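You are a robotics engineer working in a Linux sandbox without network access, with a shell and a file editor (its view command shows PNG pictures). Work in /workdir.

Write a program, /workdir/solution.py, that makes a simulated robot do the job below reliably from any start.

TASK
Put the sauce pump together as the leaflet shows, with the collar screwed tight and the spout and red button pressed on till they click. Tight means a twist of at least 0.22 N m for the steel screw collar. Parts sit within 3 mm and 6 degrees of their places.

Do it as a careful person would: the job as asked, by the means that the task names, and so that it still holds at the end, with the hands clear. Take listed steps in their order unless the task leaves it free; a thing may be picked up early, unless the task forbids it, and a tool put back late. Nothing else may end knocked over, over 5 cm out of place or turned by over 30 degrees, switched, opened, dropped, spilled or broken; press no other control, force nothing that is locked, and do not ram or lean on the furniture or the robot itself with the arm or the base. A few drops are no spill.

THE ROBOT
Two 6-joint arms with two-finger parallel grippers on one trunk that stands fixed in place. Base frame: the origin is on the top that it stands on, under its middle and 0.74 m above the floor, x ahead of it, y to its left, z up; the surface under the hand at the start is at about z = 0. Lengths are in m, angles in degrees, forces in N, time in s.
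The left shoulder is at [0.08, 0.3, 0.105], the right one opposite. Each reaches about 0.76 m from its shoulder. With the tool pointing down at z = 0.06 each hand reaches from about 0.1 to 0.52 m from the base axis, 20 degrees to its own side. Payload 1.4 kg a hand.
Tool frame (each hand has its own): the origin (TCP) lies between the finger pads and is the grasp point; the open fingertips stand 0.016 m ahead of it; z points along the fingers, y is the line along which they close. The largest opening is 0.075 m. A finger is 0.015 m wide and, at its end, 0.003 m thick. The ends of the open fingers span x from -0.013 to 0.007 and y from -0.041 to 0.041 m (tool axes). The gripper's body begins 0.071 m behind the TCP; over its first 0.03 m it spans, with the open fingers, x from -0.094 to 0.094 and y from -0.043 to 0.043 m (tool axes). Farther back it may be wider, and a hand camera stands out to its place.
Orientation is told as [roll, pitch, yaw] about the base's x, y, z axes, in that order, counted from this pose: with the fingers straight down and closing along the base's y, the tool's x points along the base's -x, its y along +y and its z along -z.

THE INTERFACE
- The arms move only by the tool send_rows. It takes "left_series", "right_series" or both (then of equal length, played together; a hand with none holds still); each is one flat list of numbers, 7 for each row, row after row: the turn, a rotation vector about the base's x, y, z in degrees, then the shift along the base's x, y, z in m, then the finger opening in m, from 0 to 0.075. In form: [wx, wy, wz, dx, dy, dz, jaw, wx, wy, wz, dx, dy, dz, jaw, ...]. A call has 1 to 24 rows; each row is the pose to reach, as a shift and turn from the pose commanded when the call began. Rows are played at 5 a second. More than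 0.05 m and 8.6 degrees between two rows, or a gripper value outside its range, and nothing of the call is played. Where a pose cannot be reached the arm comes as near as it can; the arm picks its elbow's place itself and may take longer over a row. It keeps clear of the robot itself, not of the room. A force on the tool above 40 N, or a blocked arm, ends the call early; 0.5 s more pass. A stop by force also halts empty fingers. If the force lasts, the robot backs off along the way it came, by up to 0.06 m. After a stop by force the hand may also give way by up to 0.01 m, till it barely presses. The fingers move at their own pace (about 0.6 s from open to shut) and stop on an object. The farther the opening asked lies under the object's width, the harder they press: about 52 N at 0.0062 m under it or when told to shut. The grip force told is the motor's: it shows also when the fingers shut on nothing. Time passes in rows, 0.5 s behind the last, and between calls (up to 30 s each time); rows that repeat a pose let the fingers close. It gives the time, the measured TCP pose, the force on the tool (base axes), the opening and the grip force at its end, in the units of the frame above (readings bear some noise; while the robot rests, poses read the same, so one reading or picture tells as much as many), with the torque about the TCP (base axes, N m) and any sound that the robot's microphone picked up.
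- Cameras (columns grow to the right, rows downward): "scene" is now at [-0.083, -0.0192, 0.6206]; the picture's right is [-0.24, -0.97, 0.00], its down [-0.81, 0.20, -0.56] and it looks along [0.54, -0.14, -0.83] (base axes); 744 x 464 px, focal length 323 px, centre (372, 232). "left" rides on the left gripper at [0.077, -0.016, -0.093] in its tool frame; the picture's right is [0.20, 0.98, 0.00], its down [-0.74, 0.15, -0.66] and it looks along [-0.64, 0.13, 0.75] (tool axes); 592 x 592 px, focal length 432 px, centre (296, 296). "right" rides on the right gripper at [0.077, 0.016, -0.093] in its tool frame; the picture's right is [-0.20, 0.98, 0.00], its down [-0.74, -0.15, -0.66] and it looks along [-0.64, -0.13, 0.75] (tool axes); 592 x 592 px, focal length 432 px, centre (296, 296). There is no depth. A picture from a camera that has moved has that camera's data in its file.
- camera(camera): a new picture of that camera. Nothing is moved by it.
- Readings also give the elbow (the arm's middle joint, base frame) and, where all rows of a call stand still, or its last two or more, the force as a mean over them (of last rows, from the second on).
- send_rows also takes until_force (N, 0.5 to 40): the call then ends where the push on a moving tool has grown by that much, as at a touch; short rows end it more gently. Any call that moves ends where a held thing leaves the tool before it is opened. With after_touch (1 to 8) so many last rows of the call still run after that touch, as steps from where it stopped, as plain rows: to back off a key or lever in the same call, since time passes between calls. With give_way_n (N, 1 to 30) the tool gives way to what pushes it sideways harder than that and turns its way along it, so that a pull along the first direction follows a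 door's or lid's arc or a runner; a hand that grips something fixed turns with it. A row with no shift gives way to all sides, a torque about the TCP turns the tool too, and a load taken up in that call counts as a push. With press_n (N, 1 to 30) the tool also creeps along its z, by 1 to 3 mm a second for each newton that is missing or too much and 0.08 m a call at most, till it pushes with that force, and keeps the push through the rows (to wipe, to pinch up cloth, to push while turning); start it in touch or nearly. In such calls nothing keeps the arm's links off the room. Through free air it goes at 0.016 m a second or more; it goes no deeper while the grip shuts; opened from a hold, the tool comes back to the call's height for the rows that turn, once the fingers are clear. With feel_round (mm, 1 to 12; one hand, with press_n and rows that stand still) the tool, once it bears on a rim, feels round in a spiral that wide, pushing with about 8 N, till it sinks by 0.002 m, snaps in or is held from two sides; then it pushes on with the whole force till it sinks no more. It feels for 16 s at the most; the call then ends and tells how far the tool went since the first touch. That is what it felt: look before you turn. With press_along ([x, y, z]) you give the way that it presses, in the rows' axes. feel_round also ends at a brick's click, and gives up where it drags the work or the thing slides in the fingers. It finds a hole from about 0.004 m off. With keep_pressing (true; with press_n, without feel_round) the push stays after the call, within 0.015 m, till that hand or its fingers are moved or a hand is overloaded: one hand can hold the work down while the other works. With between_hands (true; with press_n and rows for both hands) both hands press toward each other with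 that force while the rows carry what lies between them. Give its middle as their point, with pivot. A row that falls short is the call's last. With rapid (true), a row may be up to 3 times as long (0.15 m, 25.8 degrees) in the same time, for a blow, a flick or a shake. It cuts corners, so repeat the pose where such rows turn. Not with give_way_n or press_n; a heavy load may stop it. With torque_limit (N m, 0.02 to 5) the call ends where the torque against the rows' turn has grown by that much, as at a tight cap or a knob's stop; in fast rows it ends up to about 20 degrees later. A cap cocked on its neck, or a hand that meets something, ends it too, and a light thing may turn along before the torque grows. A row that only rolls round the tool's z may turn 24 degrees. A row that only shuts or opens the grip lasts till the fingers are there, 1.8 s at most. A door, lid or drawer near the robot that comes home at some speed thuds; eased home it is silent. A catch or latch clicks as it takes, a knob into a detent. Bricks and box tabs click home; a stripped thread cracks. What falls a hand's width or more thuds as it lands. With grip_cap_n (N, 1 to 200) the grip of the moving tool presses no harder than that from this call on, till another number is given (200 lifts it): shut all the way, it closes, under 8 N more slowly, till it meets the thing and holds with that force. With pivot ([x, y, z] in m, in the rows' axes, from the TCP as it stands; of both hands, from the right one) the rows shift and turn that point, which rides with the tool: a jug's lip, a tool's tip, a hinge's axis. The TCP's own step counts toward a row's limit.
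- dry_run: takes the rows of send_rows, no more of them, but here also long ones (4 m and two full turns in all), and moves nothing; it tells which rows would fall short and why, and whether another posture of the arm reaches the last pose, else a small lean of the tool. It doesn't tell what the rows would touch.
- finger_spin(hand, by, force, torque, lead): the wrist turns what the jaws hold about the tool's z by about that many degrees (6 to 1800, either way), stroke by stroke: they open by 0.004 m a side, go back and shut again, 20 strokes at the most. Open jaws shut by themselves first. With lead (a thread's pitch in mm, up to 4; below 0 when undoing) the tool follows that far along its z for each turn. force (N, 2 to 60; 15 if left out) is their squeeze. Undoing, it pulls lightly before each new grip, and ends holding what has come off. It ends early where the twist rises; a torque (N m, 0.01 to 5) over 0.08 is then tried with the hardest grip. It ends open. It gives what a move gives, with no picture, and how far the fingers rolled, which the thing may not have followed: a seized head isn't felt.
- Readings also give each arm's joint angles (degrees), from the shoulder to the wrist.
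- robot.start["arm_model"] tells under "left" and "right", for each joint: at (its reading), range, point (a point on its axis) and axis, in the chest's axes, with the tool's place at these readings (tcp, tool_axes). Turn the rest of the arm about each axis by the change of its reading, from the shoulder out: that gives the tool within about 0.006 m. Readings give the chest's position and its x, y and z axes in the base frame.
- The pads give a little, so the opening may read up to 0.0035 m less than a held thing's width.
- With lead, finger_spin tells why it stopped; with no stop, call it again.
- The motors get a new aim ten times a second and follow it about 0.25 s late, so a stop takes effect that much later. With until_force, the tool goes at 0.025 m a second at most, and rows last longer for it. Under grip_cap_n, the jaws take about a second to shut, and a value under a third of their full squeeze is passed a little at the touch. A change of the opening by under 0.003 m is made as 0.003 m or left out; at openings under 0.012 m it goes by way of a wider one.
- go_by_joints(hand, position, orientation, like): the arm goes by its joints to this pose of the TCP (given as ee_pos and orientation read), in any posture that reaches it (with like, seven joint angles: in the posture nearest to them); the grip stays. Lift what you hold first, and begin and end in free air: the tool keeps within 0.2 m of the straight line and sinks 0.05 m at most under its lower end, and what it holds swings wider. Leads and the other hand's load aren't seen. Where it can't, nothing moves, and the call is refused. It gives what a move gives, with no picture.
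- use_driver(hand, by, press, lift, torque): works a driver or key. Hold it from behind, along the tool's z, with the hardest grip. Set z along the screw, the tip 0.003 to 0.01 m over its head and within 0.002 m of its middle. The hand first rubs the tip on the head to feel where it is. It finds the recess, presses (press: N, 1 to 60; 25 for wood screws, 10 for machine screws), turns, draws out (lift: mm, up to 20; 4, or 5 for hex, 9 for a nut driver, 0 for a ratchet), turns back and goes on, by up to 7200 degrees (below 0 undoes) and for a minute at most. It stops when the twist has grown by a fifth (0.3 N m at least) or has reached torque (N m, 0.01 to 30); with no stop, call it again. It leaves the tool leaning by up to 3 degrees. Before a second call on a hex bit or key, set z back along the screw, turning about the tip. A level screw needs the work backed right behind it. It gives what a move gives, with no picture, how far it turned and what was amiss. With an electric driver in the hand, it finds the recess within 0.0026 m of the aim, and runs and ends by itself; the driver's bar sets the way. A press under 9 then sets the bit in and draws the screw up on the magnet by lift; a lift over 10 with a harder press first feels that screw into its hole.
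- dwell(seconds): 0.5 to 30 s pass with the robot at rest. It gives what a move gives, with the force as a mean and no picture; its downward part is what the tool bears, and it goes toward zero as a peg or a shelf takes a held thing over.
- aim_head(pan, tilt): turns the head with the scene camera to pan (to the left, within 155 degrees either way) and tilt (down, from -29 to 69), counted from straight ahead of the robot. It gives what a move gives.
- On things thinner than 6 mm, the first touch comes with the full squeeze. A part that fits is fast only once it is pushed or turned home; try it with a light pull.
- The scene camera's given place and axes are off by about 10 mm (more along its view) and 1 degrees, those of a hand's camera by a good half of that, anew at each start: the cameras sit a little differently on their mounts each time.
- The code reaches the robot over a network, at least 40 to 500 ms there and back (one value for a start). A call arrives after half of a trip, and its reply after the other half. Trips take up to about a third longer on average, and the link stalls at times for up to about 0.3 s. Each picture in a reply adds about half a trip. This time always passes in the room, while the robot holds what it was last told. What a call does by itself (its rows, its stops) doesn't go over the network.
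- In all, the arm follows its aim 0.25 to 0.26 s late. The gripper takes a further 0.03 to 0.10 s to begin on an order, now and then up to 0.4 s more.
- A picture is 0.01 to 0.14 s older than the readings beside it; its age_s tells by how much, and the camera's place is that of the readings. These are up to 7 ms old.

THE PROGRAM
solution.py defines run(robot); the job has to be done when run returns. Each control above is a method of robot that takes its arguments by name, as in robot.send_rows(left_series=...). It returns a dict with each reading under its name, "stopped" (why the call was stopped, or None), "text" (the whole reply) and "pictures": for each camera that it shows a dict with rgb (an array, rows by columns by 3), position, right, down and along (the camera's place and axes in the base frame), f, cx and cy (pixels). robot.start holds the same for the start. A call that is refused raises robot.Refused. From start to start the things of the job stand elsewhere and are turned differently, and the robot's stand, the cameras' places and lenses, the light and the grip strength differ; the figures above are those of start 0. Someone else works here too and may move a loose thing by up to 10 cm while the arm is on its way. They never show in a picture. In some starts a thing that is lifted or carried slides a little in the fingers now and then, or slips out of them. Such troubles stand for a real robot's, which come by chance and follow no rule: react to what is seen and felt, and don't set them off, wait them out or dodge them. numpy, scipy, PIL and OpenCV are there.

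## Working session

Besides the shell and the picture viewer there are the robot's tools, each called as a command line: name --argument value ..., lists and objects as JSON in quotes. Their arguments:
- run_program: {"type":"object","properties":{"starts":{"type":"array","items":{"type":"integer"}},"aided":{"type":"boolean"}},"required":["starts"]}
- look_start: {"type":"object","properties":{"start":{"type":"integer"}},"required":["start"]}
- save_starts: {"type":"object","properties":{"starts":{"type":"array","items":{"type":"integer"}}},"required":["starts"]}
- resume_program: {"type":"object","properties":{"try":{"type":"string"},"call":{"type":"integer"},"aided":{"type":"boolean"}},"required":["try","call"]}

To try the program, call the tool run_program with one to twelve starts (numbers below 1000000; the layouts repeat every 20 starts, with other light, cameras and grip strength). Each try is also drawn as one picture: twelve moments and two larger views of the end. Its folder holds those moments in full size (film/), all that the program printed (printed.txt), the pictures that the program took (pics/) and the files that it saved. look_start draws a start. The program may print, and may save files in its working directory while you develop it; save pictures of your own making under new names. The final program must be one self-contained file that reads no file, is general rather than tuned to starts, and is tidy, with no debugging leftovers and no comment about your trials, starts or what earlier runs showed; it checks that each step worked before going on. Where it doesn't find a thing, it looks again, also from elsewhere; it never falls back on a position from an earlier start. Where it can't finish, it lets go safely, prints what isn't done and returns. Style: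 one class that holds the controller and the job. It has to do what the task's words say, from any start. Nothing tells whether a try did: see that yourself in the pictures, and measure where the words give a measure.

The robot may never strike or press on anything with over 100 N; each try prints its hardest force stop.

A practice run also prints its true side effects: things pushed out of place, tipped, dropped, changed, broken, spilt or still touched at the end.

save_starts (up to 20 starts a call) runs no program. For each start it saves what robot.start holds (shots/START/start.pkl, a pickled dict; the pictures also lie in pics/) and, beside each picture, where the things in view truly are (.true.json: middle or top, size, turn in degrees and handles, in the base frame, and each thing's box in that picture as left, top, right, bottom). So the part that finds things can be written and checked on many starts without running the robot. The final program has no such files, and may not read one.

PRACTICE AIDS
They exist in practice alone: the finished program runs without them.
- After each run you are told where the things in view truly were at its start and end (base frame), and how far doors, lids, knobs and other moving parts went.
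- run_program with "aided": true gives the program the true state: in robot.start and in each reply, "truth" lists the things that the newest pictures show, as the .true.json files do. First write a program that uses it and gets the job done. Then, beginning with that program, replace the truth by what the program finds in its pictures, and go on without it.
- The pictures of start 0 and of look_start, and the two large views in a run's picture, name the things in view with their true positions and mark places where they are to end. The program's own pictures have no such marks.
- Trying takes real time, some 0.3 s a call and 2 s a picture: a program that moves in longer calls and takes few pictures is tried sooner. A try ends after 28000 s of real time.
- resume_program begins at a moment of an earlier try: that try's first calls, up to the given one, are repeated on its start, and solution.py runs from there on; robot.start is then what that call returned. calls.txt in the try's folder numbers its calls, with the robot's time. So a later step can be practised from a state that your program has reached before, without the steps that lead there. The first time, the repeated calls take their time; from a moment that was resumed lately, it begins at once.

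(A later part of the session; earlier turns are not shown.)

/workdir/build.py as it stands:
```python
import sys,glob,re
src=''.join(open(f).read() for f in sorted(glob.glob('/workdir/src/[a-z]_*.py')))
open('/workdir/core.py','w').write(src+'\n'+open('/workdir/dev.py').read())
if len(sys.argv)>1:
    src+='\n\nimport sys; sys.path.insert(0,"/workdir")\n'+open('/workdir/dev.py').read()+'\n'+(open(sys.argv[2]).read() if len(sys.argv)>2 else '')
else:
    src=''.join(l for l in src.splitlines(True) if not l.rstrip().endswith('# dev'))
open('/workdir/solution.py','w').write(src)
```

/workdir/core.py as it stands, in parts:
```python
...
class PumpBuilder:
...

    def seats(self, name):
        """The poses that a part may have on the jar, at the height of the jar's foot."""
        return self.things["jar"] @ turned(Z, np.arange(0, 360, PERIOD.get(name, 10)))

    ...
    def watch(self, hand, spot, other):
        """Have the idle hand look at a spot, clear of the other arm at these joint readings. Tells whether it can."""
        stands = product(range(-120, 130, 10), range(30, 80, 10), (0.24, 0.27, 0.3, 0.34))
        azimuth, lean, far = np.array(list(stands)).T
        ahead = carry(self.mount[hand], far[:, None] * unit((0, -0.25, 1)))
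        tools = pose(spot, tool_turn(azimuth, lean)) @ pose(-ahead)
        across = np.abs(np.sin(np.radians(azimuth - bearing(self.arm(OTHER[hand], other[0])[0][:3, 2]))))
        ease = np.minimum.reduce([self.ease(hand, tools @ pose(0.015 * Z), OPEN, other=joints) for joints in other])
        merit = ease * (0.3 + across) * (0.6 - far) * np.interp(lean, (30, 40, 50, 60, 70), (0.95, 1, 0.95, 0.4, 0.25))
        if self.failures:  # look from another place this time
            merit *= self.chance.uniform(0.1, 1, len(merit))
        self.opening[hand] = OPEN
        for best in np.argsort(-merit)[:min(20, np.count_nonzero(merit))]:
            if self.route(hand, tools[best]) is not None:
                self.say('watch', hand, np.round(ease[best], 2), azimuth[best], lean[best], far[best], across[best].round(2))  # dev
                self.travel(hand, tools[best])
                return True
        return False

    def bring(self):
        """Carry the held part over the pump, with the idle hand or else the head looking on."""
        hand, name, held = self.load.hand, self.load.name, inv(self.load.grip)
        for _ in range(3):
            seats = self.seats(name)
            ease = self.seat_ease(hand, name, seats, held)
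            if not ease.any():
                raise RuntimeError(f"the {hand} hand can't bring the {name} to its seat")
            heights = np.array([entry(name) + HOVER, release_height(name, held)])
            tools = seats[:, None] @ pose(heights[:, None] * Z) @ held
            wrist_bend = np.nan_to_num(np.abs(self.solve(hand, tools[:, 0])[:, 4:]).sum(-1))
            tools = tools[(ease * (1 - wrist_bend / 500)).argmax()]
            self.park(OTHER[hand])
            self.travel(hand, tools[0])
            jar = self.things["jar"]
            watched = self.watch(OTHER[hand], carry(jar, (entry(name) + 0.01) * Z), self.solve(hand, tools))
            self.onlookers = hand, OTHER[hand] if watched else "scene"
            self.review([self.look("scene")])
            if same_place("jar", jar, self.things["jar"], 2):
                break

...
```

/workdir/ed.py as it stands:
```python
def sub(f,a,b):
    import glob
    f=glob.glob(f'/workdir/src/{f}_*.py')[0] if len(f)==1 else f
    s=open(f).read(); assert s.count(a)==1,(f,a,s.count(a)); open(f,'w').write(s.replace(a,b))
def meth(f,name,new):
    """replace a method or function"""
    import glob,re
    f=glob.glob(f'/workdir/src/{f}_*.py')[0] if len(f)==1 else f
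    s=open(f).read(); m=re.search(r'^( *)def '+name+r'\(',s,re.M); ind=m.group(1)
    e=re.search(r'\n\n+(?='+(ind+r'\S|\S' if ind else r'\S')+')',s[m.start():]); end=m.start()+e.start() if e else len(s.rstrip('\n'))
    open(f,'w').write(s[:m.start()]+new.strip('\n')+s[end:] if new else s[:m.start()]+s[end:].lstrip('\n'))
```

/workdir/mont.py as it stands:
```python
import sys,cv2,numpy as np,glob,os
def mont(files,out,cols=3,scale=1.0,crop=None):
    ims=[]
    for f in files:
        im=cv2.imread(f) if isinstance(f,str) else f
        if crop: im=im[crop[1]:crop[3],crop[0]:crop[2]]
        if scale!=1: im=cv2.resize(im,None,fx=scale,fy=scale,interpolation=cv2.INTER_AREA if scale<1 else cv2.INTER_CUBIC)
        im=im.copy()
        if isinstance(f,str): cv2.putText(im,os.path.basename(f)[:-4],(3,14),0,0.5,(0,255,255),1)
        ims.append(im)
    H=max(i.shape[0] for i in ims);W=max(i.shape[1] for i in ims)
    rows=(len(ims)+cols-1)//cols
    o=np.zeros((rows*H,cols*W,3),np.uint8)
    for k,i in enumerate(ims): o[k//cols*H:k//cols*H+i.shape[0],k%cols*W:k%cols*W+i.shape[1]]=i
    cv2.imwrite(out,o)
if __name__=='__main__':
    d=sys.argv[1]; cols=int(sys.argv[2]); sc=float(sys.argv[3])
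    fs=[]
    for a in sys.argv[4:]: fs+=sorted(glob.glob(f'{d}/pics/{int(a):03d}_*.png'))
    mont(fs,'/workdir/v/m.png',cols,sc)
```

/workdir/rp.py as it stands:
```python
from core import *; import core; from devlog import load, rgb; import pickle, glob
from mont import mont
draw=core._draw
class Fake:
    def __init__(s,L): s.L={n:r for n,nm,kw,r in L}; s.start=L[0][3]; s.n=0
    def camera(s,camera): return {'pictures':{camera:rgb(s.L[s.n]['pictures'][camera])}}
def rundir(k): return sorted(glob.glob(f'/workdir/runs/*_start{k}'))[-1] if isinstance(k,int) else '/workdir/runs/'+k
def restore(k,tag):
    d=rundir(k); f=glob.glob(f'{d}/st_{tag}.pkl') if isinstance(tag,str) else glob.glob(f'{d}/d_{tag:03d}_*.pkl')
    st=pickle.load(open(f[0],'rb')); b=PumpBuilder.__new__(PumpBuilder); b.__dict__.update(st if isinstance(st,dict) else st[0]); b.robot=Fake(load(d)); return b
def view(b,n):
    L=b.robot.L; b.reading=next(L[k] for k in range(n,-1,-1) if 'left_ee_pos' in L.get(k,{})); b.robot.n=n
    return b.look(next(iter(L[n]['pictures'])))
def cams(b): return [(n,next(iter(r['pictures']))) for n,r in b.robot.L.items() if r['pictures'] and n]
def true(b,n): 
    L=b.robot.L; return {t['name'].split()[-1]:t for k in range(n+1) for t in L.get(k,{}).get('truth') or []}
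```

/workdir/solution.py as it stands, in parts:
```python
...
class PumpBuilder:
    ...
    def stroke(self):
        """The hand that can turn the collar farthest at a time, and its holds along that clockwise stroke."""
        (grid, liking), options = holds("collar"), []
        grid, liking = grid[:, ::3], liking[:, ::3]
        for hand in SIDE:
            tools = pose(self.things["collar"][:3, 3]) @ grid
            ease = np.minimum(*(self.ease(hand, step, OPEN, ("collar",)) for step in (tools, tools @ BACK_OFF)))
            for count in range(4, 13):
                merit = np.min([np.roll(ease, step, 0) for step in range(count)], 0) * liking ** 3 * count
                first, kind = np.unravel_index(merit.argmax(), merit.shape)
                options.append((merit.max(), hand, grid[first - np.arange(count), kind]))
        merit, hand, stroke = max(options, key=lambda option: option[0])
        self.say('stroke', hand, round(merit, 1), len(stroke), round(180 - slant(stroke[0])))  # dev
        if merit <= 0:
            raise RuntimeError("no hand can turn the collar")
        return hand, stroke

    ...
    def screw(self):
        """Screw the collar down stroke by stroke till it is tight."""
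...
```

```bash
cd /workdir && export OMP_NUM_THREADS=1 OPENBLAS_NUM_THREADS=1 && python3 - <<'E'
from ed import *
sub('e','''    def seats(self, name):
''','''    def varied(self, merits):
        """These merits, changed at random once a step has failed, so that the next try differs from the last."""
        return merits * self.chance.uniform(0.6 ** self.failures, 1, merits.shape)

    def seats(self, name):
''')
sub('g','''        if self.failures:  # look from another place this time
            merit *= self.chance.uniform(0.1, 1, len(merit))
''','')
sub('g','for best in np.argsort(-merit)[:min(20','for best in np.argsort(-self.varied(merit))[:min(20')
sub('g','tools = tools[(ease * (1 - wrist_bend / 500)).argmax()]','tools = tools[self.varied(ease * (1 - wrist_bend / 500)).argmax()]')
E
grep -n "np.unravel_index(merit.argmax()" src/*.py
```

```text
src/h_job.py:102:                first, kind = np.unravel_index(merit.argmax(), merit.shape)
```

```bash
cd /workdir && export OMP_NUM_THREADS=1 OPENBLAS_NUM_THREADS=1 && python3 - <<'E'
from ed import *
sub('h','''                merit = np.min([np.roll(ease, step, 0) for step in range(count)], 0) * liking ** 3 * count
''','''                merit = self.varied(np.min([np.roll(ease, step, 0) for step in range(count)], 0) * liking ** 3 * count)
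''')
E
python3 build.py && awk 'length>120' solution.py | wc -l && SAY=1 python3 - <<'E'
from rp import *
import glob
f=sorted(glob.glob('runs/051_start195/d_*screw.pkl'))[0]; n=int(f.split('/d_')[1][:3])
b=restore('051_start195',n); v=view(b,n)
for b.failures in (0,1,2,3,5): b.stroke()
E
cp solution.py solution_052.py.bak; rm -rf src_048; cp -r src src_052; grep -c 'dev\b\|self.say' solution.py
```

```text
0
stroke left 6.6 8 35
stroke left 5.9 8 35
stroke left 5.9 8 40
stroke left 5.7 7 40
stroke left 5.7 7 40
0
```

run_program --starts '[1040,1041,1042,1043,1044,1045]' --aided false

```text
start 1040: the program ran to its end; ended at 734 s after 441 calls; force stops 0; side effects: none; picture: runs/052_start1040/film.png
truly, at the start (base frame, m): steel pump jar middle [0.308, -0.114, 0.068], turned -90.0 degrees; black pump lid middle [0.354, 0.025, 0.029], turned 87.0 degrees; white pump barrel middle [0.454, 0.253, 0.065], turned -28.0 degrees; steel valve ball middle [0.262, 0.036, 0.03], turned -90.0 degrees; steel spring middle [0.496, 0.176, 0.011], turned -80.0 degrees; blue piston middle [0.483, -0.309, 0.04], turned -179.0 degrees; steel screw collar middle [0.315, -0.211, 0.025], turned 91.0 degrees; red push button middle [0.201, -0.178, 0.016], turned 123.0 degrees; green prep board middle [0.338, -0.114, 0.006], turned -90.0 degrees; sauce pump leaflet middle [0.618, -0.1, 0.133], turned -92.0 degrees; ball rest middle [0.262, 0.036, 0.018], turned -90.0 degrees
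truly, at the end (base frame, m): steel pump jar middle [0.307, -0.113, 0.068], turned -91.0 degrees; black pump lid middle [0.307, -0.113, 0.133], turned 87.0 degrees; blue piston middle [0.307, -0.113, 0.17], turned -151.0 degrees; steel screw collar middle [0.307, -0.113, 0.15], turned 35.0 degrees; black pump spout middle [0.276, -0.112, 0.213], turned -92.0 degrees; red push button middle [0.307, -0.113, 0.23], turned 33.0 degrees; green prep board middle [0.338, -0.114, 0.006], turned -90.0 degrees; ball rest middle [0.263, 0.036, 0.018], turned -90.0 degrees; sauce pump leaflet middle [0.618, -0.1, 0.133], turned -92.0 degrees
The pump is put together.

start 1041: the program ran to its end; ended at 890 s after 473 calls; force stops 0; side effects: none; picture: runs/052_start1041/film.png
truly, at the start (base frame, m): steel pump jar middle [0.141, -0.074, 0.066], turned 9.0 degrees; black pump lid middle [0.35, 0.06, 0.029], turned -72.0 degrees; white pump barrel middle [0.301, 0.225, 0.065], turned -32.0 degrees; steel valve ball middle [0.212, 0.032, 0.03], turned -90.0 degrees; steel spring middle [0.213, 0.099, 0.04], turned -5.0 degrees; blue piston middle [0.394, -0.072, 0.052], turned -177.0 degrees; steel screw collar middle [0.163, -0.252, 0.025], turned -90.0 degrees; black pump spout middle [0.187, -0.37, 0.029], turned 128.0 degrees; red push button middle [0.411, -0.353, 0.02], turned -112.0 degrees; green prep board middle [0.288, -0.118, 0.006], turned -90.0 degrees; sauce pump leaflet middle [0.566, -0.081, 0.133], turned -88.0 degrees; ball rest middle [0.212, 0.032, 0.018], turned -90.0 degrees
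truly, at the end (base frame, m): steel pump jar middle [0.259, -0.065, 0.068], turned -3.0 degrees; black pump lid middle [0.259, -0.065, 0.133], turned -5.0 degrees; blue piston middle [0.258, -0.064, 0.17], turned 152.0 degrees; steel screw collar middle [0.259, -0.065, 0.15], turned -77.0 degrees; black pump spout middle [0.258, -0.095, 0.213], turned -1.0 degrees; red push button middle [0.258, -0.064, 0.23], turned -53.0 degrees; green prep board middle [0.288, -0.118, 0.006], turned -90.0 degrees; sauce pump leaflet middle [0.566, -0.081, 0.133], turned -88.0 degrees; ball rest middle [0.212, 0.032, 0.018], turned -90.0 degrees
The pump is put together.

start 1042: the program ran to its end; ended at 744 s after 427 calls; force stops 0; side effects: none; picture: runs/052_start1042/film.png
truly, at the start (base frame, m): steel pump jar middle [0.284, 0.116, 0.068], turned -153.0 degrees; black pump lid middle [0.415, 0.298, 0.029], turned 88.0 degrees; white pump barrel middle [0.323, 0.252, 0.065], turned -106.0 degrees; steel spring middle [0.426, 0.459, 0.04], turned 127.0 degrees; blue piston middle [0.427, 0.097, 0.052], turned -20.0 degrees; steel screw collar middle [0.371, -0.197, 0.025], turned 61.0 degrees; black pump spout middle [0.286, -0.16, 0.029], turned 165.0 degrees; red push button middle [0.467, -0.18, 0.02], turned -108.0 degrees; ball rest middle [0.267, 0.256, 0.018], turned -90.0 degrees; green prep board middle [0.342, 0.106, 0.006], turned -90.0 degrees; sauce pump leaflet middle [0.608, 0.101, 0.133], turned -94.0 degrees
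truly, at the end (base frame, m): steel pump jar middle [0.283, 0.115, 0.068], turned -157.0 degrees; black pump lid middle [0.283, 0.115, 0.133], turned 21.0 degrees; blue piston middle [0.283, 0.115, 0.17], turned 0.0 degrees; steel screw collar middle [0.283, 0.115, 0.15], turned 109.0 degrees; black pump spout middle [0.273, 0.144, 0.213], turned -160.0 degrees; red push button middle [0.283, 0.115, 0.23], turned -47.0 degrees; ball rest middle [0.267, 0.258, 0.017], turned -90.0 degrees; green prep board middle [0.342, 0.106, 0.006], turned -90.0 degrees; sauce pump leaflet middle [0.608, 0.101, 0.133], turned -94.0 degrees
The pump is put together.

start 1043: the program ran to its end; ended at 919 s after 474 calls; force stops 0; side effects: none; picture: runs/052_start1043/film.png
truly, at the start (base frame, m): steel pump jar middle [0.138, -0.02, 0.066], turned -33.0 degrees; black pump lid middle [0.363, 0.108, 0.029], turned -109.0 degrees; white pump barrel middle [0.209, 0.194, 0.065], turned 92.0 degrees; steel valve ball middle [0.212, 0.1, 0.03], turned -90.0 degrees; steel spring middle [0.409, 0.244, 0.04], turned -105.0 degrees; blue piston middle [0.336, -0.117, 0.052], turned -175.0 degrees; steel screw collar middle [0.373, -0.292, 0.025], turned -151.0 degrees; black pump spout middle [0.189, -0.309, 0.029], turned 106.0 degrees; red push button middle [0.218, -0.151, 0.02], turned -112.0 degrees; sauce pump leaflet middle [0.565, -0.121, 0.133], turned -88.0 degrees; ball rest middle [0.212, 0.1, 0.018], turned -90.0 degrees; green prep board middle [0.287, -0.049, 0.006], turned -90.0 degrees
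truly, at the end (base frame, m): steel pump jar middle [0.27, -0.021, 0.068], turned -1.0 degrees; black pump lid middle [0.27, -0.021, 0.133], turned 177.0 degrees; blue piston middle [0.269, -0.021, 0.17], turned -179.0 degrees; steel screw collar middle [0.27, -0.021, 0.15], turned -104.0 degrees; black pump spout middle [0.268, -0.052, 0.213], turned -2.0 degrees; red push button middle [0.269, -0.021, 0.23], turned -134.0 degrees; ball rest middle [0.212, 0.102, 0.018], turned -90.0 degrees; sauce pump leaflet middle [0.565, -0.121, 0.133], turned -88.0 degrees; green prep board middle [0.287, -0.05, 0.006], turned -90.0 degrees
The pump is put together.

start 1044: the program ran to its end; ended at 821 s after 459 calls; force stops 0; side effects: none; picture: runs/052_start1044/film.png
truly, at the start (base frame, m): steel pump jar middle [0.257, -0.053, 0.068], turned 20.0 degrees; black pump lid middle [0.436, 0.195, 0.029], turned 179.0 degrees; white pump barrel middle [0.156, 0.151, 0.017], turned -80.0 degrees; steel valve ball middle [0.265, 0.14, 0.03], turned -90.0 degrees; steel spring middle [0.342, 0.216, 0.04], turned -125.0 degrees; blue piston middle [0.34, 0.107, 0.052], turned -114.0 degrees; steel screw collar middle [0.453, -0.27, 0.025], turned 143.0 degrees; black pump spout middle [0.263, -0.268, 0.029], turned 83.0 degrees; red push button middle [0.224, -0.21, 0.02], turned 86.0 degrees; ball rest middle [0.265, 0.14, 0.018], turned -90.0 degrees; green prep board middle [0.34, -0.01, 0.006], turned -90.0 degrees; sauce pump leaflet middle [0.616, -0.003, 0.133], turned -89.0 degrees
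truly, at the end (base frame, m): steel pump jar middle [0.258, -0.049, 0.068], turned 16.0 degrees; black pump lid middle [0.258, -0.049, 0.133], turned -164.0 degrees; blue piston middle [0.258, -0.049, 0.17], turned -149.0 degrees; steel screw collar middle [0.258, -0.049, 0.15], turned 177.0 degrees; black pump spout middle [0.266, -0.078, 0.213], turned 15.0 degrees; red push button middle [0.258, -0.049, 0.23], turned 161.0 degrees; ball rest middle [0.265, 0.141, 0.018], turned -90.0 degrees
The pump is put together.

start 1045: the program ran to its end; ended at 809 s after 464 calls; force stops 0; side effects: none; picture: runs/052_start1045/film.png
truly, at the start (base frame, m): steel pump jar middle [0.221, 0.039, 0.068], turned -96.0 degrees; black pump lid middle [0.406, 0.172, 0.029], turned -164.0 degrees; white pump barrel middle [0.366, 0.373, 0.065], turned -64.0 degrees; steel valve ball middle [0.259, 0.154, 0.03], turned -88.0 degrees; steel spring middle [0.426, 0.357, 0.04], turned 96.0 degrees; blue piston middle [0.51, -0.152, 0.034], turned 26.0 degrees; steel screw collar middle [0.366, -0.238, 0.025], turned 167.0 degrees; black pump spout middle [0.236, -0.255, 0.029], turned 116.0 degrees; red push button middle [0.227, -0.113, 0.02], turned 99.0 degrees; ball rest middle [0.259, 0.154, 0.018], turned -88.0 degrees; green prep board middle [0.338, 0.006, 0.006], turned -88.0 degrees; sauce pump leaflet middle [0.611, -0.045, 0.133], turned -90.0 degrees
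truly, at the end (base frame, m): steel pump jar middle [0.275, 0.007, 0.068], turned -1.0 degrees; black pump lid middle [0.275, 0.007, 0.133], turned 177.0 degrees; blue piston middle [0.276, 0.007, 0.17], turned 78.0 degrees; steel screw collar middle [0.275, 0.007, 0.15], turned -147.0 degrees; black pump spout middle [0.275, -0.024, 0.213], turned -1.0 degrees; red push button middle [0.276, 0.007, 0.23], turned 77.0 degrees; ball rest middle [0.259, 0.155, 0.017], turned -88.0 degrees
Trouble with the lid: the lid slipped out of the left hand
The pump is put together.
```

run_program --starts '[1046,1047,1048,1049,1050,1051]' --aided false

```text
start 1046: the program ran to its end; ended at 795 s after 465 calls; force stops 0; side effects: none; picture: runs/053_start1046/film.png
truly, at the start (base frame, m): steel pump jar middle [0.381, -0.237, 0.068], turned -178.0 degrees; black pump lid middle [0.335, 0.155, 0.029], turned -90.0 degrees; white pump barrel middle [0.395, 0.325, 0.065], turned -24.0 degrees; steel valve ball middle [0.215, 0.14, 0.03], turned -90.0 degrees; steel spring middle [0.32, 0.367, 0.04], turned -167.0 degrees; blue piston middle [0.389, -0.009, 0.052], turned -79.0 degrees; steel screw collar middle [0.148, -0.045, 0.021], turned 92.0 degrees; black pump spout middle [0.281, -0.368, 0.029], turned 5.0 degrees; red push button middle [0.215, 0.193, 0.02], turned 179.0 degrees; ball rest middle [0.215, 0.14, 0.018], turned -90.0 degrees; sauce pump leaflet middle [0.56, -0.01, 0.133], turned -90.0 degrees; green prep board middle [0.29, -0.01, 0.006], turned -90.0 degrees
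truly, at the end (base frame, m): steel pump jar middle [0.323, -0.098, 0.068], turned 141.0 degrees; black pump lid middle [0.323, -0.098, 0.133], turned 140.0 degrees; blue piston middle [0.322, -0.097, 0.17], turned -66.0 degrees; steel screw collar middle [0.323, -0.098, 0.15], turned 158.0 degrees; black pump spout middle [0.342, -0.073, 0.213], turned 140.0 degrees; red push button middle [0.322, -0.097, 0.23], turned -152.0 degrees; ball rest middle [0.217, 0.14, 0.018], turned -90.0 degrees; green prep board middle [0.29, -0.01, 0.006], turned -90.0 degrees
The pump is put together.

start 1047: the program ran to its end; ended at 1099 s after 547 calls; force stops 0; side effects: none; picture: runs/053_start1047/film.png
truly, at the start (base frame, m): steel pump jar middle [0.179, -0.092, 0.068], turned -175.0 degrees; black pump lid middle [0.358, 0.046, 0.029], turned -84.0 degrees; white pump barrel middle [0.328, 0.166, 0.065], turned -55.0 degrees; steel valve ball middle [0.215, 0.04, 0.03], turned -90.0 degrees; steel spring middle [0.458, 0.155, 0.011], turned -90.0 degrees; blue piston middle [0.46, -0.069, 0.031], turned -128.0 degrees; steel screw collar middle [0.303, -0.437, 0.025], turned 20.0 degrees; red push button middle [0.152, -0.214, 0.016], turned 140.0 degrees; green prep board middle [0.29, -0.11, 0.006], turned -90.0 degrees; sauce pump leaflet middle [0.567, -0.1, 0.133], turned -93.0 degrees; ball rest middle [0.215, 0.04, 0.018], turned -90.0 degrees
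truly, at the end (base frame, m): steel pump jar middle [0.284, -0.108, 0.068], turned 111.0 degrees; black pump lid middle [0.284, -0.108, 0.133], turned -71.0 degrees; blue piston middle [0.284, -0.108, 0.17], turned -155.0 degrees; steel screw collar middle [0.284, -0.108, 0.15], turned 88.0 degrees; black pump spout middle [0.313, -0.098, 0.213], turned 109.0 degrees; red push button middle [0.284, -0.108, 0.23], turned -168.0 degrees; green prep board middle [0.29, -0.11, 0.006], turned -90.0 degrees; sauce pump leaflet middle [0.567, -0.1, 0.133], turned -93.0 degrees; ball rest middle [0.216, 0.04, 0.018], turned -90.0 degrees
The pump is put together.

start 1048: the program ran to its end; ended at 774 s after 484 calls; force stops 0; side effects: none; picture: runs/053_start1048/film.png
truly, at the start (base frame, m): steel pump jar middle [0.144, -0.034, 0.066], turned 46.0 degrees; black pump lid middle [0.335, 0.105, 0.029], turned -90.0 degrees; white pump barrel middle [0.178, 0.179, 0.065], turned -28.0 degrees; steel valve ball middle [0.215, 0.09, 0.03], turned -90.0 degrees; steel spring middle [0.281, 0.316, 0.04], turned -54.0 degrees; blue piston middle [0.328, -0.214, 0.052], turned -95.0 degrees; steel screw collar middle [0.398, -0.324, 0.025], turned 144.0 degrees; black pump spout middle [0.292, -0.39, 0.029], turned 56.0 degrees; red push button middle [0.278, -0.023, 0.02], turned 29.0 degrees; green prep board middle [0.29, -0.06, 0.006], turned -90.0 degrees; ball rest middle [0.215, 0.09, 0.018], turned -90.0 degrees; sauce pump leaflet middle [0.546, 0.023, 0.133], turned -86.0 degrees
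truly, at the end (base frame, m): steel pump jar middle [0.349, -0.113, 0.068], turned -4.0 degrees; black pump lid middle [0.35, -0.113, 0.133], turned 175.0 degrees; blue piston middle [0.35, -0.113, 0.17], turned -118.0 degrees; steel screw collar middle [0.35, -0.113, 0.15], turned 157.0 degrees; black pump spout middle [0.348, -0.143, 0.213], turned -4.0 degrees; red push button middle [0.35, -0.113, 0.23], turned 65.0 degrees; ball rest middle [0.215, 0.09, 0.017], turned -90.0 degrees; green prep board middle [0.29, -0.06, 0.006], turned -90.0 degrees; sauce pump leaflet middle [0.546, 0.023, 0.133], turned -86.0 degrees
The pump is put together.

start 1049: the program ran to its end; ended at 786 s after 460 calls; force stops 0; side effects: none; picture: runs/053_start1049/film.png
truly, at the start (base frame, m): steel pump jar middle [0.279, -0.129, 0.068], turned -155.0 degrees; black pump lid middle [0.401, 0.158, 0.029], turned 158.0 degrees; white pump barrel middle [0.452, 0.285, 0.065], turned 146.0 degrees; steel valve ball middle [0.265, 0.14, 0.03], turned -90.0 degrees; steel spring middle [0.177, 0.192, 0.011], turned 87.0 degrees; blue piston middle [0.465, 0.058, 0.052], turned -103.0 degrees; steel screw collar middle [0.196, 0.008, 0.021], turned 141.0 degrees; black pump spout middle [0.231, -0.341, 0.029], turned -11.0 degrees; red push button middle [0.345, -0.282, 0.02], turned 166.0 degrees; ball rest middle [0.265, 0.14, 0.018], turned -90.0 degrees; green prep board middle [0.34, -0.01, 0.006], turned -90.0 degrees; sauce pump leaflet middle [0.604, -0.022, 0.133], turned -92.0 degrees
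truly, at the end (base frame, m): steel pump jar middle [0.279, -0.127, 0.068], turned -159.0 degrees; black pump lid middle [0.279, -0.127, 0.133], turned 19.0 degrees; blue piston middle [0.28, -0.127, 0.17], turned -168.0 degrees; steel screw collar middle [0.279, -0.127, 0.15], turned -150.0 degrees; black pump spout middle [0.27, -0.098, 0.213], turned -161.0 degrees; red push button middle [0.28, -0.127, 0.23], turned -162.0 degrees; ball rest middle [0.265, 0.142, 0.017], turned -90.0 degrees; green prep board middle [0.34, -0.01, 0.006], turned -90.0 degrees
The pump is put together.

start 1050: the program ran to its end; ended at 781 s after 409 calls; force stops 0; side effects: none; picture: runs/053_start1050/film.png
truly, at the start (base frame, m): steel pump jar middle [0.31, -0.01, 0.068], turned -90.0 degrees; black pump lid middle [0.424, 0.192, 0.029], turned -107.0 degrees; white pump barrel middle [0.448, 0.306, 0.065], turned 61.0 degrees; steel valve ball middle [0.265, 0.14, 0.03], turned -90.0 degrees; steel spring middle [0.214, 0.07, 0.04], turned 158.0 degrees; blue piston middle [0.455, 0.041, 0.052], turned 158.0 degrees; steel screw collar middle [0.375, -0.233, 0.025], turned 19.0 degrees; black pump spout middle [0.319, -0.377, 0.029], turned -26.0 degrees; red push button middle [0.224, -0.137, 0.02], turned -34.0 degrees; ball rest middle [0.265, 0.14, 0.018], turned -90.0 degrees; green prep board middle [0.34, -0.01, 0.006], turned -90.0 degrees; sauce pump leaflet middle [0.61, -0.01, 0.133], turned -90.0 degrees
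truly, at the end (base frame, m): steel pump jar middle [0.309, -0.009, 0.068], turned -93.0 degrees; black pump lid middle [0.308, -0.009, 0.133], turned -93.0 degrees; blue piston middle [0.307, -0.008, 0.17], turned 136.0 degrees; steel screw collar middle [0.308, -0.009, 0.15], turned 56.0 degrees; black pump spout middle [0.276, -0.007, 0.213], turned -93.0 degrees; red push button middle [0.307, -0.008, 0.23], turned -66.0 degrees; ball rest middle [0.265, 0.141, 0.017], turned -90.0 degrees; green prep board middle [0.34, -0.01, 0.006], turned -90.0 degrees
The pump is put together.

start 1051: the program ran to its end; ended at 743 s after 420 calls; force stops 0; side effects: none; picture: runs/053_start1051/film.png
truly, at the start (base frame, m): steel pump jar middle [0.215, -0.038, 0.068], turned 101.0 degrees; black pump lid middle [0.39, -0.072, 0.029], turned 95.0 degrees; white pump barrel middle [0.349, 0.162, 0.065], turned 38.0 degrees; steel valve ball middle [0.261, 0.07, 0.03], turned -90.0 degrees; steel spring middle [0.401, 0.259, 0.04], turned -178.0 degrees; blue piston middle [0.449, -0.232, 0.052], turned 69.0 degrees; steel screw collar middle [0.464, -0.353, 0.025], turned 59.0 degrees; black pump spout middle [0.325, -0.419, 0.029], turned 71.0 degrees; red push button middle [0.222, -0.304, 0.02], turned -112.0 degrees; green prep board middle [0.336, -0.08, 0.006], turned -90.0 degrees; ball rest middle [0.261, 0.07, 0.018], turned -90.0 degrees; sauce pump leaflet middle [0.609, -0.065, 0.133], turned -88.0 degrees
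truly, at the end (base frame, m): steel pump jar middle [0.271, -0.063, 0.068], turned 80.0 degrees; black pump lid middle [0.271, -0.063, 0.133], turned 78.0 degrees; blue piston middle [0.271, -0.062, 0.17], turned 101.0 degrees; steel screw collar middle [0.271, -0.063, 0.15], turned 84.0 degrees; black pump spout middle [0.301, -0.069, 0.213], turned 78.0 degrees; red push button middle [0.271, -0.062, 0.23], turned -96.0 degrees; green prep board middle [0.336, -0.08, 0.006], turned -90.0 degrees; ball rest middle [0.261, 0.071, 0.018], turned -90.0 degrees
The pump is put together.
```

run_program --starts '[1052,1053,1054,1055]' --aided false

```text
start 1052: the program ran to its end; ended at 811 s after 448 calls; force stops 0; side effects: none; picture: runs/054_start1052/film.png
truly, at the start (base frame, m): steel pump jar middle [0.219, -0.047, 0.068], turned -162.0 degrees; black pump lid middle [0.393, 0.083, 0.029], turned -87.0 degrees; white pump barrel middle [0.343, 0.293, 0.065], turned -53.0 degrees; steel valve ball middle [0.213, 0.076, 0.03], turned -88.0 degrees; steel spring middle [0.258, 0.157, 0.04], turned -154.0 degrees; blue piston middle [0.395, -0.014, 0.052], turned -44.0 degrees; steel screw collar middle [0.322, -0.369, 0.025], turned 108.0 degrees; red push button middle [0.422, -0.328, 0.02], turned -53.0 degrees; green prep board middle [0.293, -0.071, 0.006], turned -88.0 degrees; sauce pump leaflet middle [0.56, -0.06, 0.133], turned -90.0 degrees; ball rest middle [0.213, 0.076, 0.018], turned -88.0 degrees
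truly, at the end (base frame, m): steel pump jar middle [0.219, -0.046, 0.068], turned -164.0 degrees; black pump lid middle [0.219, -0.046, 0.133], turned -166.0 degrees; blue piston middle [0.219, -0.047, 0.17], turned -51.0 degrees; steel screw collar middle [0.219, -0.046, 0.15], turned 151.0 degrees; black pump spout middle [0.21, -0.017, 0.213], turned -163.0 degrees; red push button middle [0.219, -0.047, 0.23], turned 2.0 degrees; ball rest middle [0.212, 0.077, 0.018], turned -88.0 degrees; green prep board middle [0.293, -0.071, 0.006], turned -88.0 degrees; sauce pump leaflet middle [0.56, -0.06, 0.133], turned -90.0 degrees
The pump is put together.

start 1053: the program ran to its end; ended at 942 s after 472 calls; force stops 0; side effects: none; picture: runs/054_start1053/film.png
truly, at the start (base frame, m): steel pump jar middle [0.211, 0.011, 0.068], turned 109.0 degrees; black pump lid middle [0.396, -0.132, 0.029], turned -164.0 degrees; white pump barrel middle [0.491, 0.274, 0.048], turned 168.0 degrees; steel valve ball middle [0.251, 0.123, 0.03], turned -87.0 degrees; steel spring middle [0.351, 0.321, 0.04], turned 126.0 degrees; blue piston middle [0.376, 0.047, 0.052], turned -37.0 degrees; steel screw collar middle [0.447, -0.299, 0.025], turned -25.0 degrees; black pump spout middle [0.313, -0.284, 0.029], turned -167.0 degrees; red push button middle [0.244, -0.144, 0.02], turned 30.0 degrees; ball rest middle [0.251, 0.123, 0.018], turned -87.0 degrees; sauce pump leaflet middle [0.601, 0.081, 0.133], turned -88.0 degrees; green prep board middle [0.332, -0.023, 0.006], turned -87.0 degrees
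truly, at the end (base frame, m): steel pump jar middle [0.279, 0.003, 0.068], turned -6.0 degrees; black pump lid middle [0.279, 0.003, 0.133], turned 172.0 degrees; blue piston middle [0.279, 0.003, 0.17], turned -7.0 degrees; steel screw collar middle [0.279, 0.003, 0.15], turned 24.0 degrees; black pump spout middle [0.275, -0.028, 0.213], turned -7.0 degrees; red push button middle [0.279, 0.003, 0.23], turned 62.0 degrees; ball rest middle [0.251, 0.125, 0.017], turned -88.0 degrees; sauce pump leaflet middle [0.601, 0.081, 0.133], turned -88.0 degrees; green prep board middle [0.332, -0.023, 0.006], turned -87.0 degrees
The pump is put together.

start 1054: the program ran to its end; ended at 758 s after 445 calls; force stops 0; side effects: none; picture: runs/054_start1054/film.png
truly, at the start (base frame, m): steel pump jar middle [0.223, -0.048, 0.068], turned -89.0 degrees; black pump lid middle [0.345, 0.122, 0.029], turned -89.0 degrees; white pump barrel middle [0.287, 0.227, 0.065], turned -168.0 degrees; steel valve ball middle [0.225, 0.104, 0.03], turned -89.0 degrees; steel spring middle [0.22, 0.164, 0.04], turned 73.0 degrees; blue piston middle [0.329, -0.241, 0.052], turned -111.0 degrees; steel screw collar middle [0.381, -0.312, 0.025], turned -135.0 degrees; black pump spout middle [0.185, -0.338, 0.029], turned -130.0 degrees; red push button middle [0.191, -0.152, 0.02], turned -68.0 degrees; ball rest middle [0.225, 0.104, 0.018], turned -89.0 degrees; green prep board middle [0.304, -0.045, 0.006], turned -89.0 degrees; sauce pump leaflet middle [0.559, 0.024, 0.133], turned -89.0 degrees
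truly, at the end (base frame, m): steel pump jar middle [0.222, -0.048, 0.068], turned -91.0 degrees; black pump lid middle [0.222, -0.048, 0.133], turned -92.0 degrees; blue piston middle [0.223, -0.048, 0.17], turned -74.0 degrees; steel screw collar middle [0.222, -0.048, 0.15], turned -96.0 degrees; black pump spout middle [0.192, -0.047, 0.213], turned -93.0 degrees; red push button middle [0.223, -0.048, 0.23], turned -111.0 degrees; ball rest middle [0.226, 0.105, 0.017], turned -89.0 degrees; green prep board middle [0.304, -0.045, 0.006], turned -89.0 degrees; sauce pump leaflet middle [0.559, 0.024, 0.133], turned -89.0 degrees
The pump is put together.

start 1055: the program ran to its end; ended at 763 s after 439 calls; force stops 0; side effects: none; picture: runs/054_start1055/film.png
truly, at the start (base frame, m): steel pump jar middle [0.249, -0.023, 0.068], turned -16.0 degrees; black pump lid middle [0.358, 0.223, 0.029], turned 179.0 degrees; white pump barrel middle [0.347, 0.392, 0.065], turned -145.0 degrees; steel valve ball middle [0.255, 0.194, 0.03], turned -87.0 degrees; steel spring middle [0.444, 0.396, 0.04], turned 49.0 degrees; blue piston middle [0.404, 0.1, 0.052], turned -31.0 degrees; steel screw collar middle [0.286, -0.149, 0.025], turned -40.0 degrees; black pump spout middle [0.31, -0.241, 0.029], turned -62.0 degrees; red push button middle [0.206, -0.132, 0.016], turned 88.0 degrees; ball rest middle [0.255, 0.194, 0.018], turned -87.0 degrees; green prep board middle [0.336, 0.047, 0.006], turned -87.0 degrees; sauce pump leaflet middle [0.6, 0.036, 0.133], turned -90.0 degrees
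truly, at the end (base frame, m): steel pump jar middle [0.249, -0.019, 0.068], turned -20.0 degrees; black pump lid middle [0.249, -0.019, 0.133], turned 158.0 degrees; blue piston middle [0.25, -0.019, 0.17], turned -63.0 degrees; steel screw collar middle [0.249, -0.019, 0.15], turned -52.0 degrees; black pump spout middle [0.238, -0.048, 0.213], turned -21.0 degrees; red push button middle [0.25, -0.019, 0.23], turned 3.0 degrees; ball rest middle [0.255, 0.194, 0.017], turned -87.0 degrees; green prep board middle [0.336, 0.047, 0.006], turned -87.0 degrees
The pump is put together.
```

run_program --starts '[1056,1057,1058,1059]' --aided false

```text
start 1056: the program ran to its end; ended at 885 s after 521 calls; force stops 0; side effects: none; picture: runs/055_start1056/film.png
truly, at the start (base frame, m): steel pump jar middle [0.322, -0.08, 0.068], turned -52.0 degrees; black pump lid middle [0.396, 0.087, 0.029], turned 158.0 degrees; white pump barrel middle [0.401, 0.294, 0.065], turned -69.0 degrees; steel valve ball middle [0.265, 0.09, 0.03], turned -90.0 degrees; steel spring middle [0.215, 0.134, 0.04], turned 18.0 degrees; blue piston middle [0.44, -0.181, 0.052], turned -54.0 degrees; steel screw collar middle [0.37, -0.391, 0.025], turned 122.0 degrees; black pump spout middle [0.173, -0.338, 0.02], turned -115.0 degrees; red push button middle [0.203, -0.161, 0.016], turned 31.0 degrees; ball rest middle [0.265, 0.09, 0.018], turned -90.0 degrees; green prep board middle [0.34, -0.06, 0.006], turned -90.0 degrees; sauce pump leaflet middle [0.611, 0.07, 0.133], turned -84.0 degrees
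truly, at the end (base frame, m): steel pump jar middle [0.322, -0.078, 0.068], turned -54.0 degrees; black pump lid middle [0.322, -0.079, 0.133], turned 124.0 degrees; blue piston middle [0.322, -0.079, 0.17], turned -44.0 degrees; steel screw collar middle [0.322, -0.079, 0.15], turned 153.0 degrees; black pump spout middle [0.298, -0.098, 0.213], turned -53.0 degrees; red push button middle [0.322, -0.079, 0.23], turned -63.0 degrees; ball rest middle [0.267, 0.091, 0.017], turned -90.0 degrees; green prep board middle [0.34, -0.06, 0.006], turned -90.0 degrees
Trouble with the lid: the lid slipped out of the left hand
The pump is put together.

start 1057: the program ran to its end; ended at 816 s after 456 calls; force stops 0; side effects: none; picture: runs/055_start1057/film.png
truly, at the start (base frame, m): steel pump jar middle [0.178, -0.012, 0.068], turned -90.0 degrees; black pump lid middle [0.332, 0.13, 0.029], turned -11.0 degrees; white pump barrel middle [0.479, 0.31, 0.017], turned -80.0 degrees; steel valve ball middle [0.215, 0.14, 0.03], turned -90.0 degrees; steel spring middle [0.29, 0.364, 0.04], turned -157.0 degrees; blue piston middle [0.348, -0.049, 0.052], turned -122.0 degrees; steel screw collar middle [0.375, -0.294, 0.025], turned 70.0 degrees; black pump spout middle [0.212, -0.272, 0.029], turned 100.0 degrees; red push button middle [0.153, 0.163, 0.016], turned 72.0 degrees; ball rest middle [0.215, 0.14, 0.018], turned -90.0 degrees; sauce pump leaflet middle [0.551, 0.01, 0.133], turned -88.0 degrees; green prep board middle [0.29, -0.01, 0.006], turned -90.0 degrees
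truly, at the end (base frame, m): steel pump jar middle [0.259, 0.005, 0.068], turned 0.0 degrees; black pump lid middle [0.259, 0.006, 0.133], turned -2.0 degrees; blue piston middle [0.259, 0.005, 0.17], turned -158.0 degrees; steel screw collar middle [0.259, 0.006, 0.15], turned 108.0 degrees; black pump spout middle [0.261, -0.026, 0.213], turned 3.0 degrees; red push button middle [0.259, 0.005, 0.23], turned -40.0 degrees; ball rest middle [0.215, 0.14, 0.017], turned -90.0 degrees
The pump is put together.

start 1058: the program ran to its end; ended at 899 s after 465 calls; force stops 0; side effects: none; picture: runs/055_start1058/film.png
truly, at the start (base frame, m): steel pump jar middle [0.324, -0.021, 0.068], turned -100.0 degrees; black pump lid middle [0.431, 0.159, 0.029], turned -100.0 degrees; white pump barrel middle [0.309, 0.207, 0.065], turned -93.0 degrees; steel valve ball middle [0.265, 0.14, 0.03], turned -90.0 degrees; steel spring middle [0.506, 0.257, 0.011], turned -90.0 degrees; blue piston middle [0.34, -0.137, 0.052], turned -138.0 degrees; steel screw collar middle [0.396, -0.291, 0.025], turned -167.0 degrees; black pump spout middle [0.334, -0.251, 0.029], turned 174.0 degrees; red push button middle [0.233, -0.136, 0.02], turned 88.0 degrees; ball rest middle [0.265, 0.14, 0.018], turned -90.0 degrees; green prep board middle [0.34, -0.01, 0.006], turned -90.0 degrees; sauce pump leaflet middle [0.617, 0.016, 0.133], turned -91.0 degrees
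truly, at the end (base frame, m): steel pump jar middle [0.323, -0.02, 0.068], turned -102.0 degrees; black pump lid middle [0.323, -0.02, 0.133], turned -104.0 degrees; blue piston middle [0.323, -0.021, 0.17], turned -152.0 degrees; steel screw collar middle [0.323, -0.02, 0.15], turned -133.0 degrees; black pump spout middle [0.293, -0.014, 0.213], turned -103.0 degrees; red push button middle [0.323, -0.021, 0.23], turned 125.0 degrees; ball rest middle [0.266, 0.141, 0.017], turned -90.0 degrees; green prep board middle [0.34, -0.01, 0.006], turned -90.0 degrees
Trouble with the spring: the spring doesn't show over the pump
Trouble with the spring: the spring doesn't show over the pump
The pump is put together.

start 1059: the program ran to its end; ended at 932 s after 499 calls; force stops 0; side effects: none; picture: runs/055_start1059/film.png
truly, at the start (base frame, m): steel pump jar middle [0.212, -0.07, 0.068], turned 30.0 degrees; black pump lid middle [0.419, 0.095, 0.029], turned -143.0 degrees; white pump barrel middle [0.153, 0.065, 0.017], turned -111.0 degrees; steel valve ball middle [0.265, 0.04, 0.03], turned -90.0 degrees; steel spring middle [0.369, 0.304, 0.011], turned -180.0 degrees; blue piston middle [0.425, -0.151, 0.052], turned 175.0 degrees; steel screw collar middle [0.43, -0.403, 0.025], turned -173.0 degrees; black pump spout middle [0.238, -0.388, 0.029], turned 92.0 degrees; red push button middle [0.363, -0.443, 0.02], turned 77.0 degrees; green prep board middle [0.34, -0.11, 0.006], turned -90.0 degrees; sauce pump leaflet middle [0.61, -0.11, 0.133], turned -90.0 degrees; ball rest middle [0.265, 0.04, 0.018], turned -90.0 degrees
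truly, at the end (base frame, m): steel pump jar middle [0.282, -0.066, 0.068], turned 27.0 degrees; black pump lid middle [0.282, -0.066, 0.133], turned -155.0 degrees; blue piston middle [0.283, -0.065, 0.17], turned -174.0 degrees; steel screw collar middle [0.282, -0.066, 0.15], turned -151.0 degrees; black pump spout middle [0.297, -0.093, 0.213], turned 27.0 degrees; red push button middle [0.283, -0.065, 0.23], turned 144.0 degrees; green prep board middle [0.34, -0.11, 0.006], turned -90.0 degrees; ball rest middle [0.266, 0.038, 0.017], turned -89.0 degrees; sauce pump leaflet middle [0.61, -0.11, 0.133], turned -90.0 degrees
The pump is put together.
```

```bash
cd /workdir; cmp solution.py solution_052.py.bak && cmp solution.py runs/055_start1059/solution.py && echo same; ls runs/055_start1058/pics/*.png | xargs -n1 basename | sed 's/.png//' | tr '\n' ' '
```

```text
same
000_left 000_right 000_scene 007_left 010_left 012_left 015_left 017_left 020_right 022_right 025_right 027_right 030_right 032_scene 036_left 037_scene 049_scene 050_left 051_right 055_left 056_right 062_left 064_right 071_left 072_scene 084_scene 085_left 086_right 089_left 090_right 093_left 094_right 100_left 101_right 108_left 109_scene 119_scene 120_left 121_right 124_left 125_right 130_left 131_right 135_left 136_right 147_left 148_scene 158_scene 159_left 160_scene 164_scene 168_scene 169_left 170_scene 175_scene 186_left 187_scene 197_scene 198_left 199_right 203_left 204_right 211_left 212_right 215_left 216_right 228_right 229_scene 239_scene 240_right 241_left 243_right 244_left 246_right 247_left 252_right 253_left 259_right 260_scene 270_scene 271_right 272_left 277_right 278_left 280_right 281_left 285_right 286_left 295_left 296_left 308_left 319_left 331_left 341_left 351_left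 361_left 372_left 381_left 392_left 402_left 413_left 423_left 437_scene 440_right 441_scene 450_scene 451_right 452_left 455_right 456_left 458_right 459_left 467_right 468_left 473_right 474_scene 483_scene 484_right 485_left 488_right 489_left 491_right 492_left 494_right 495_left 
```

View /workdir/runs/055_start1058/film.png

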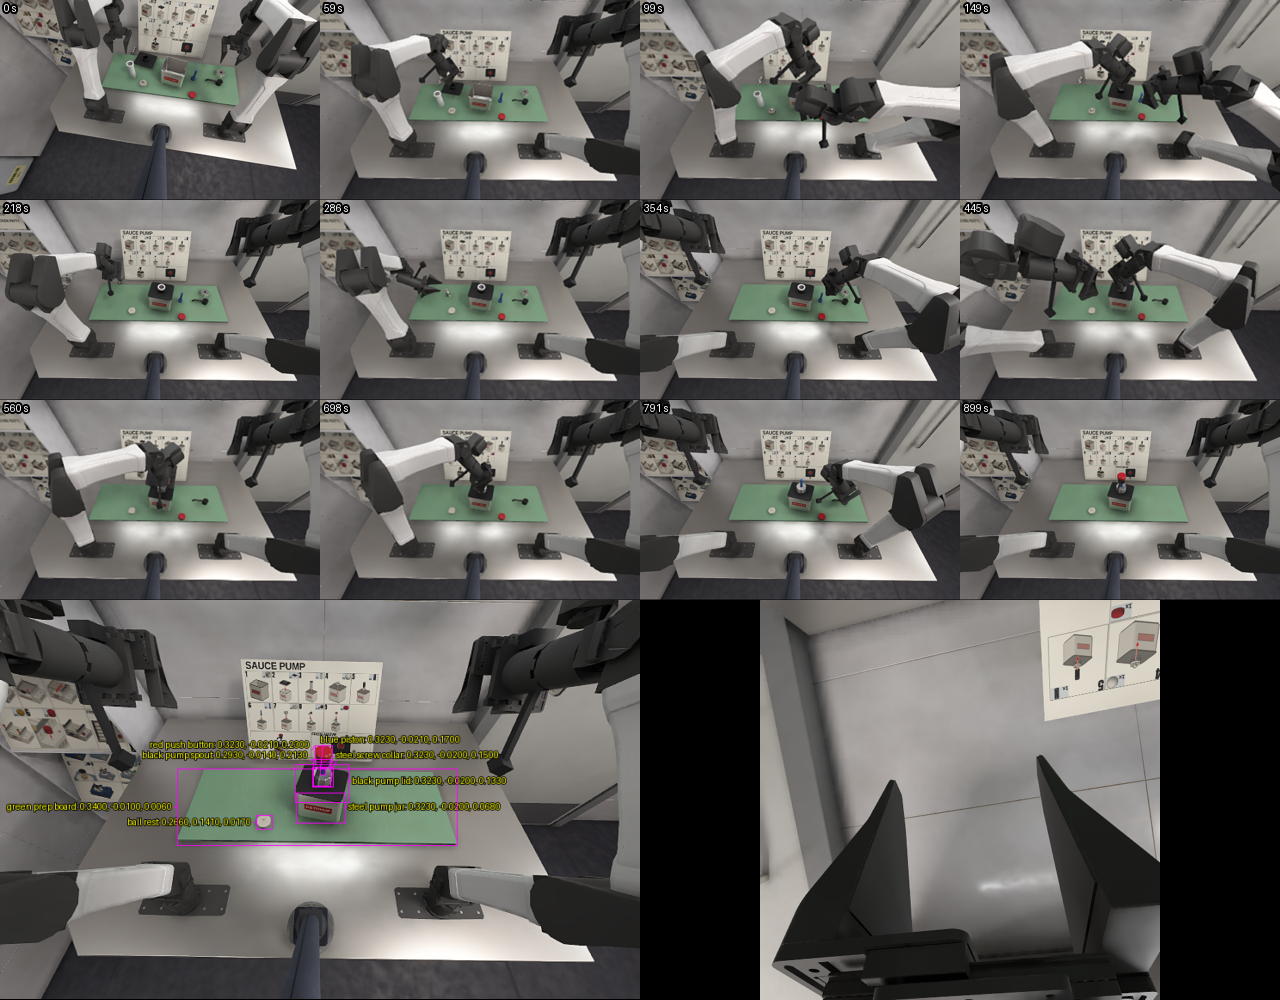

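```bash
cd /workdir && python3 mont.py runs/055_start1058 3 0.8 147 159 160 169 170 198
```

```text
(no output)
```

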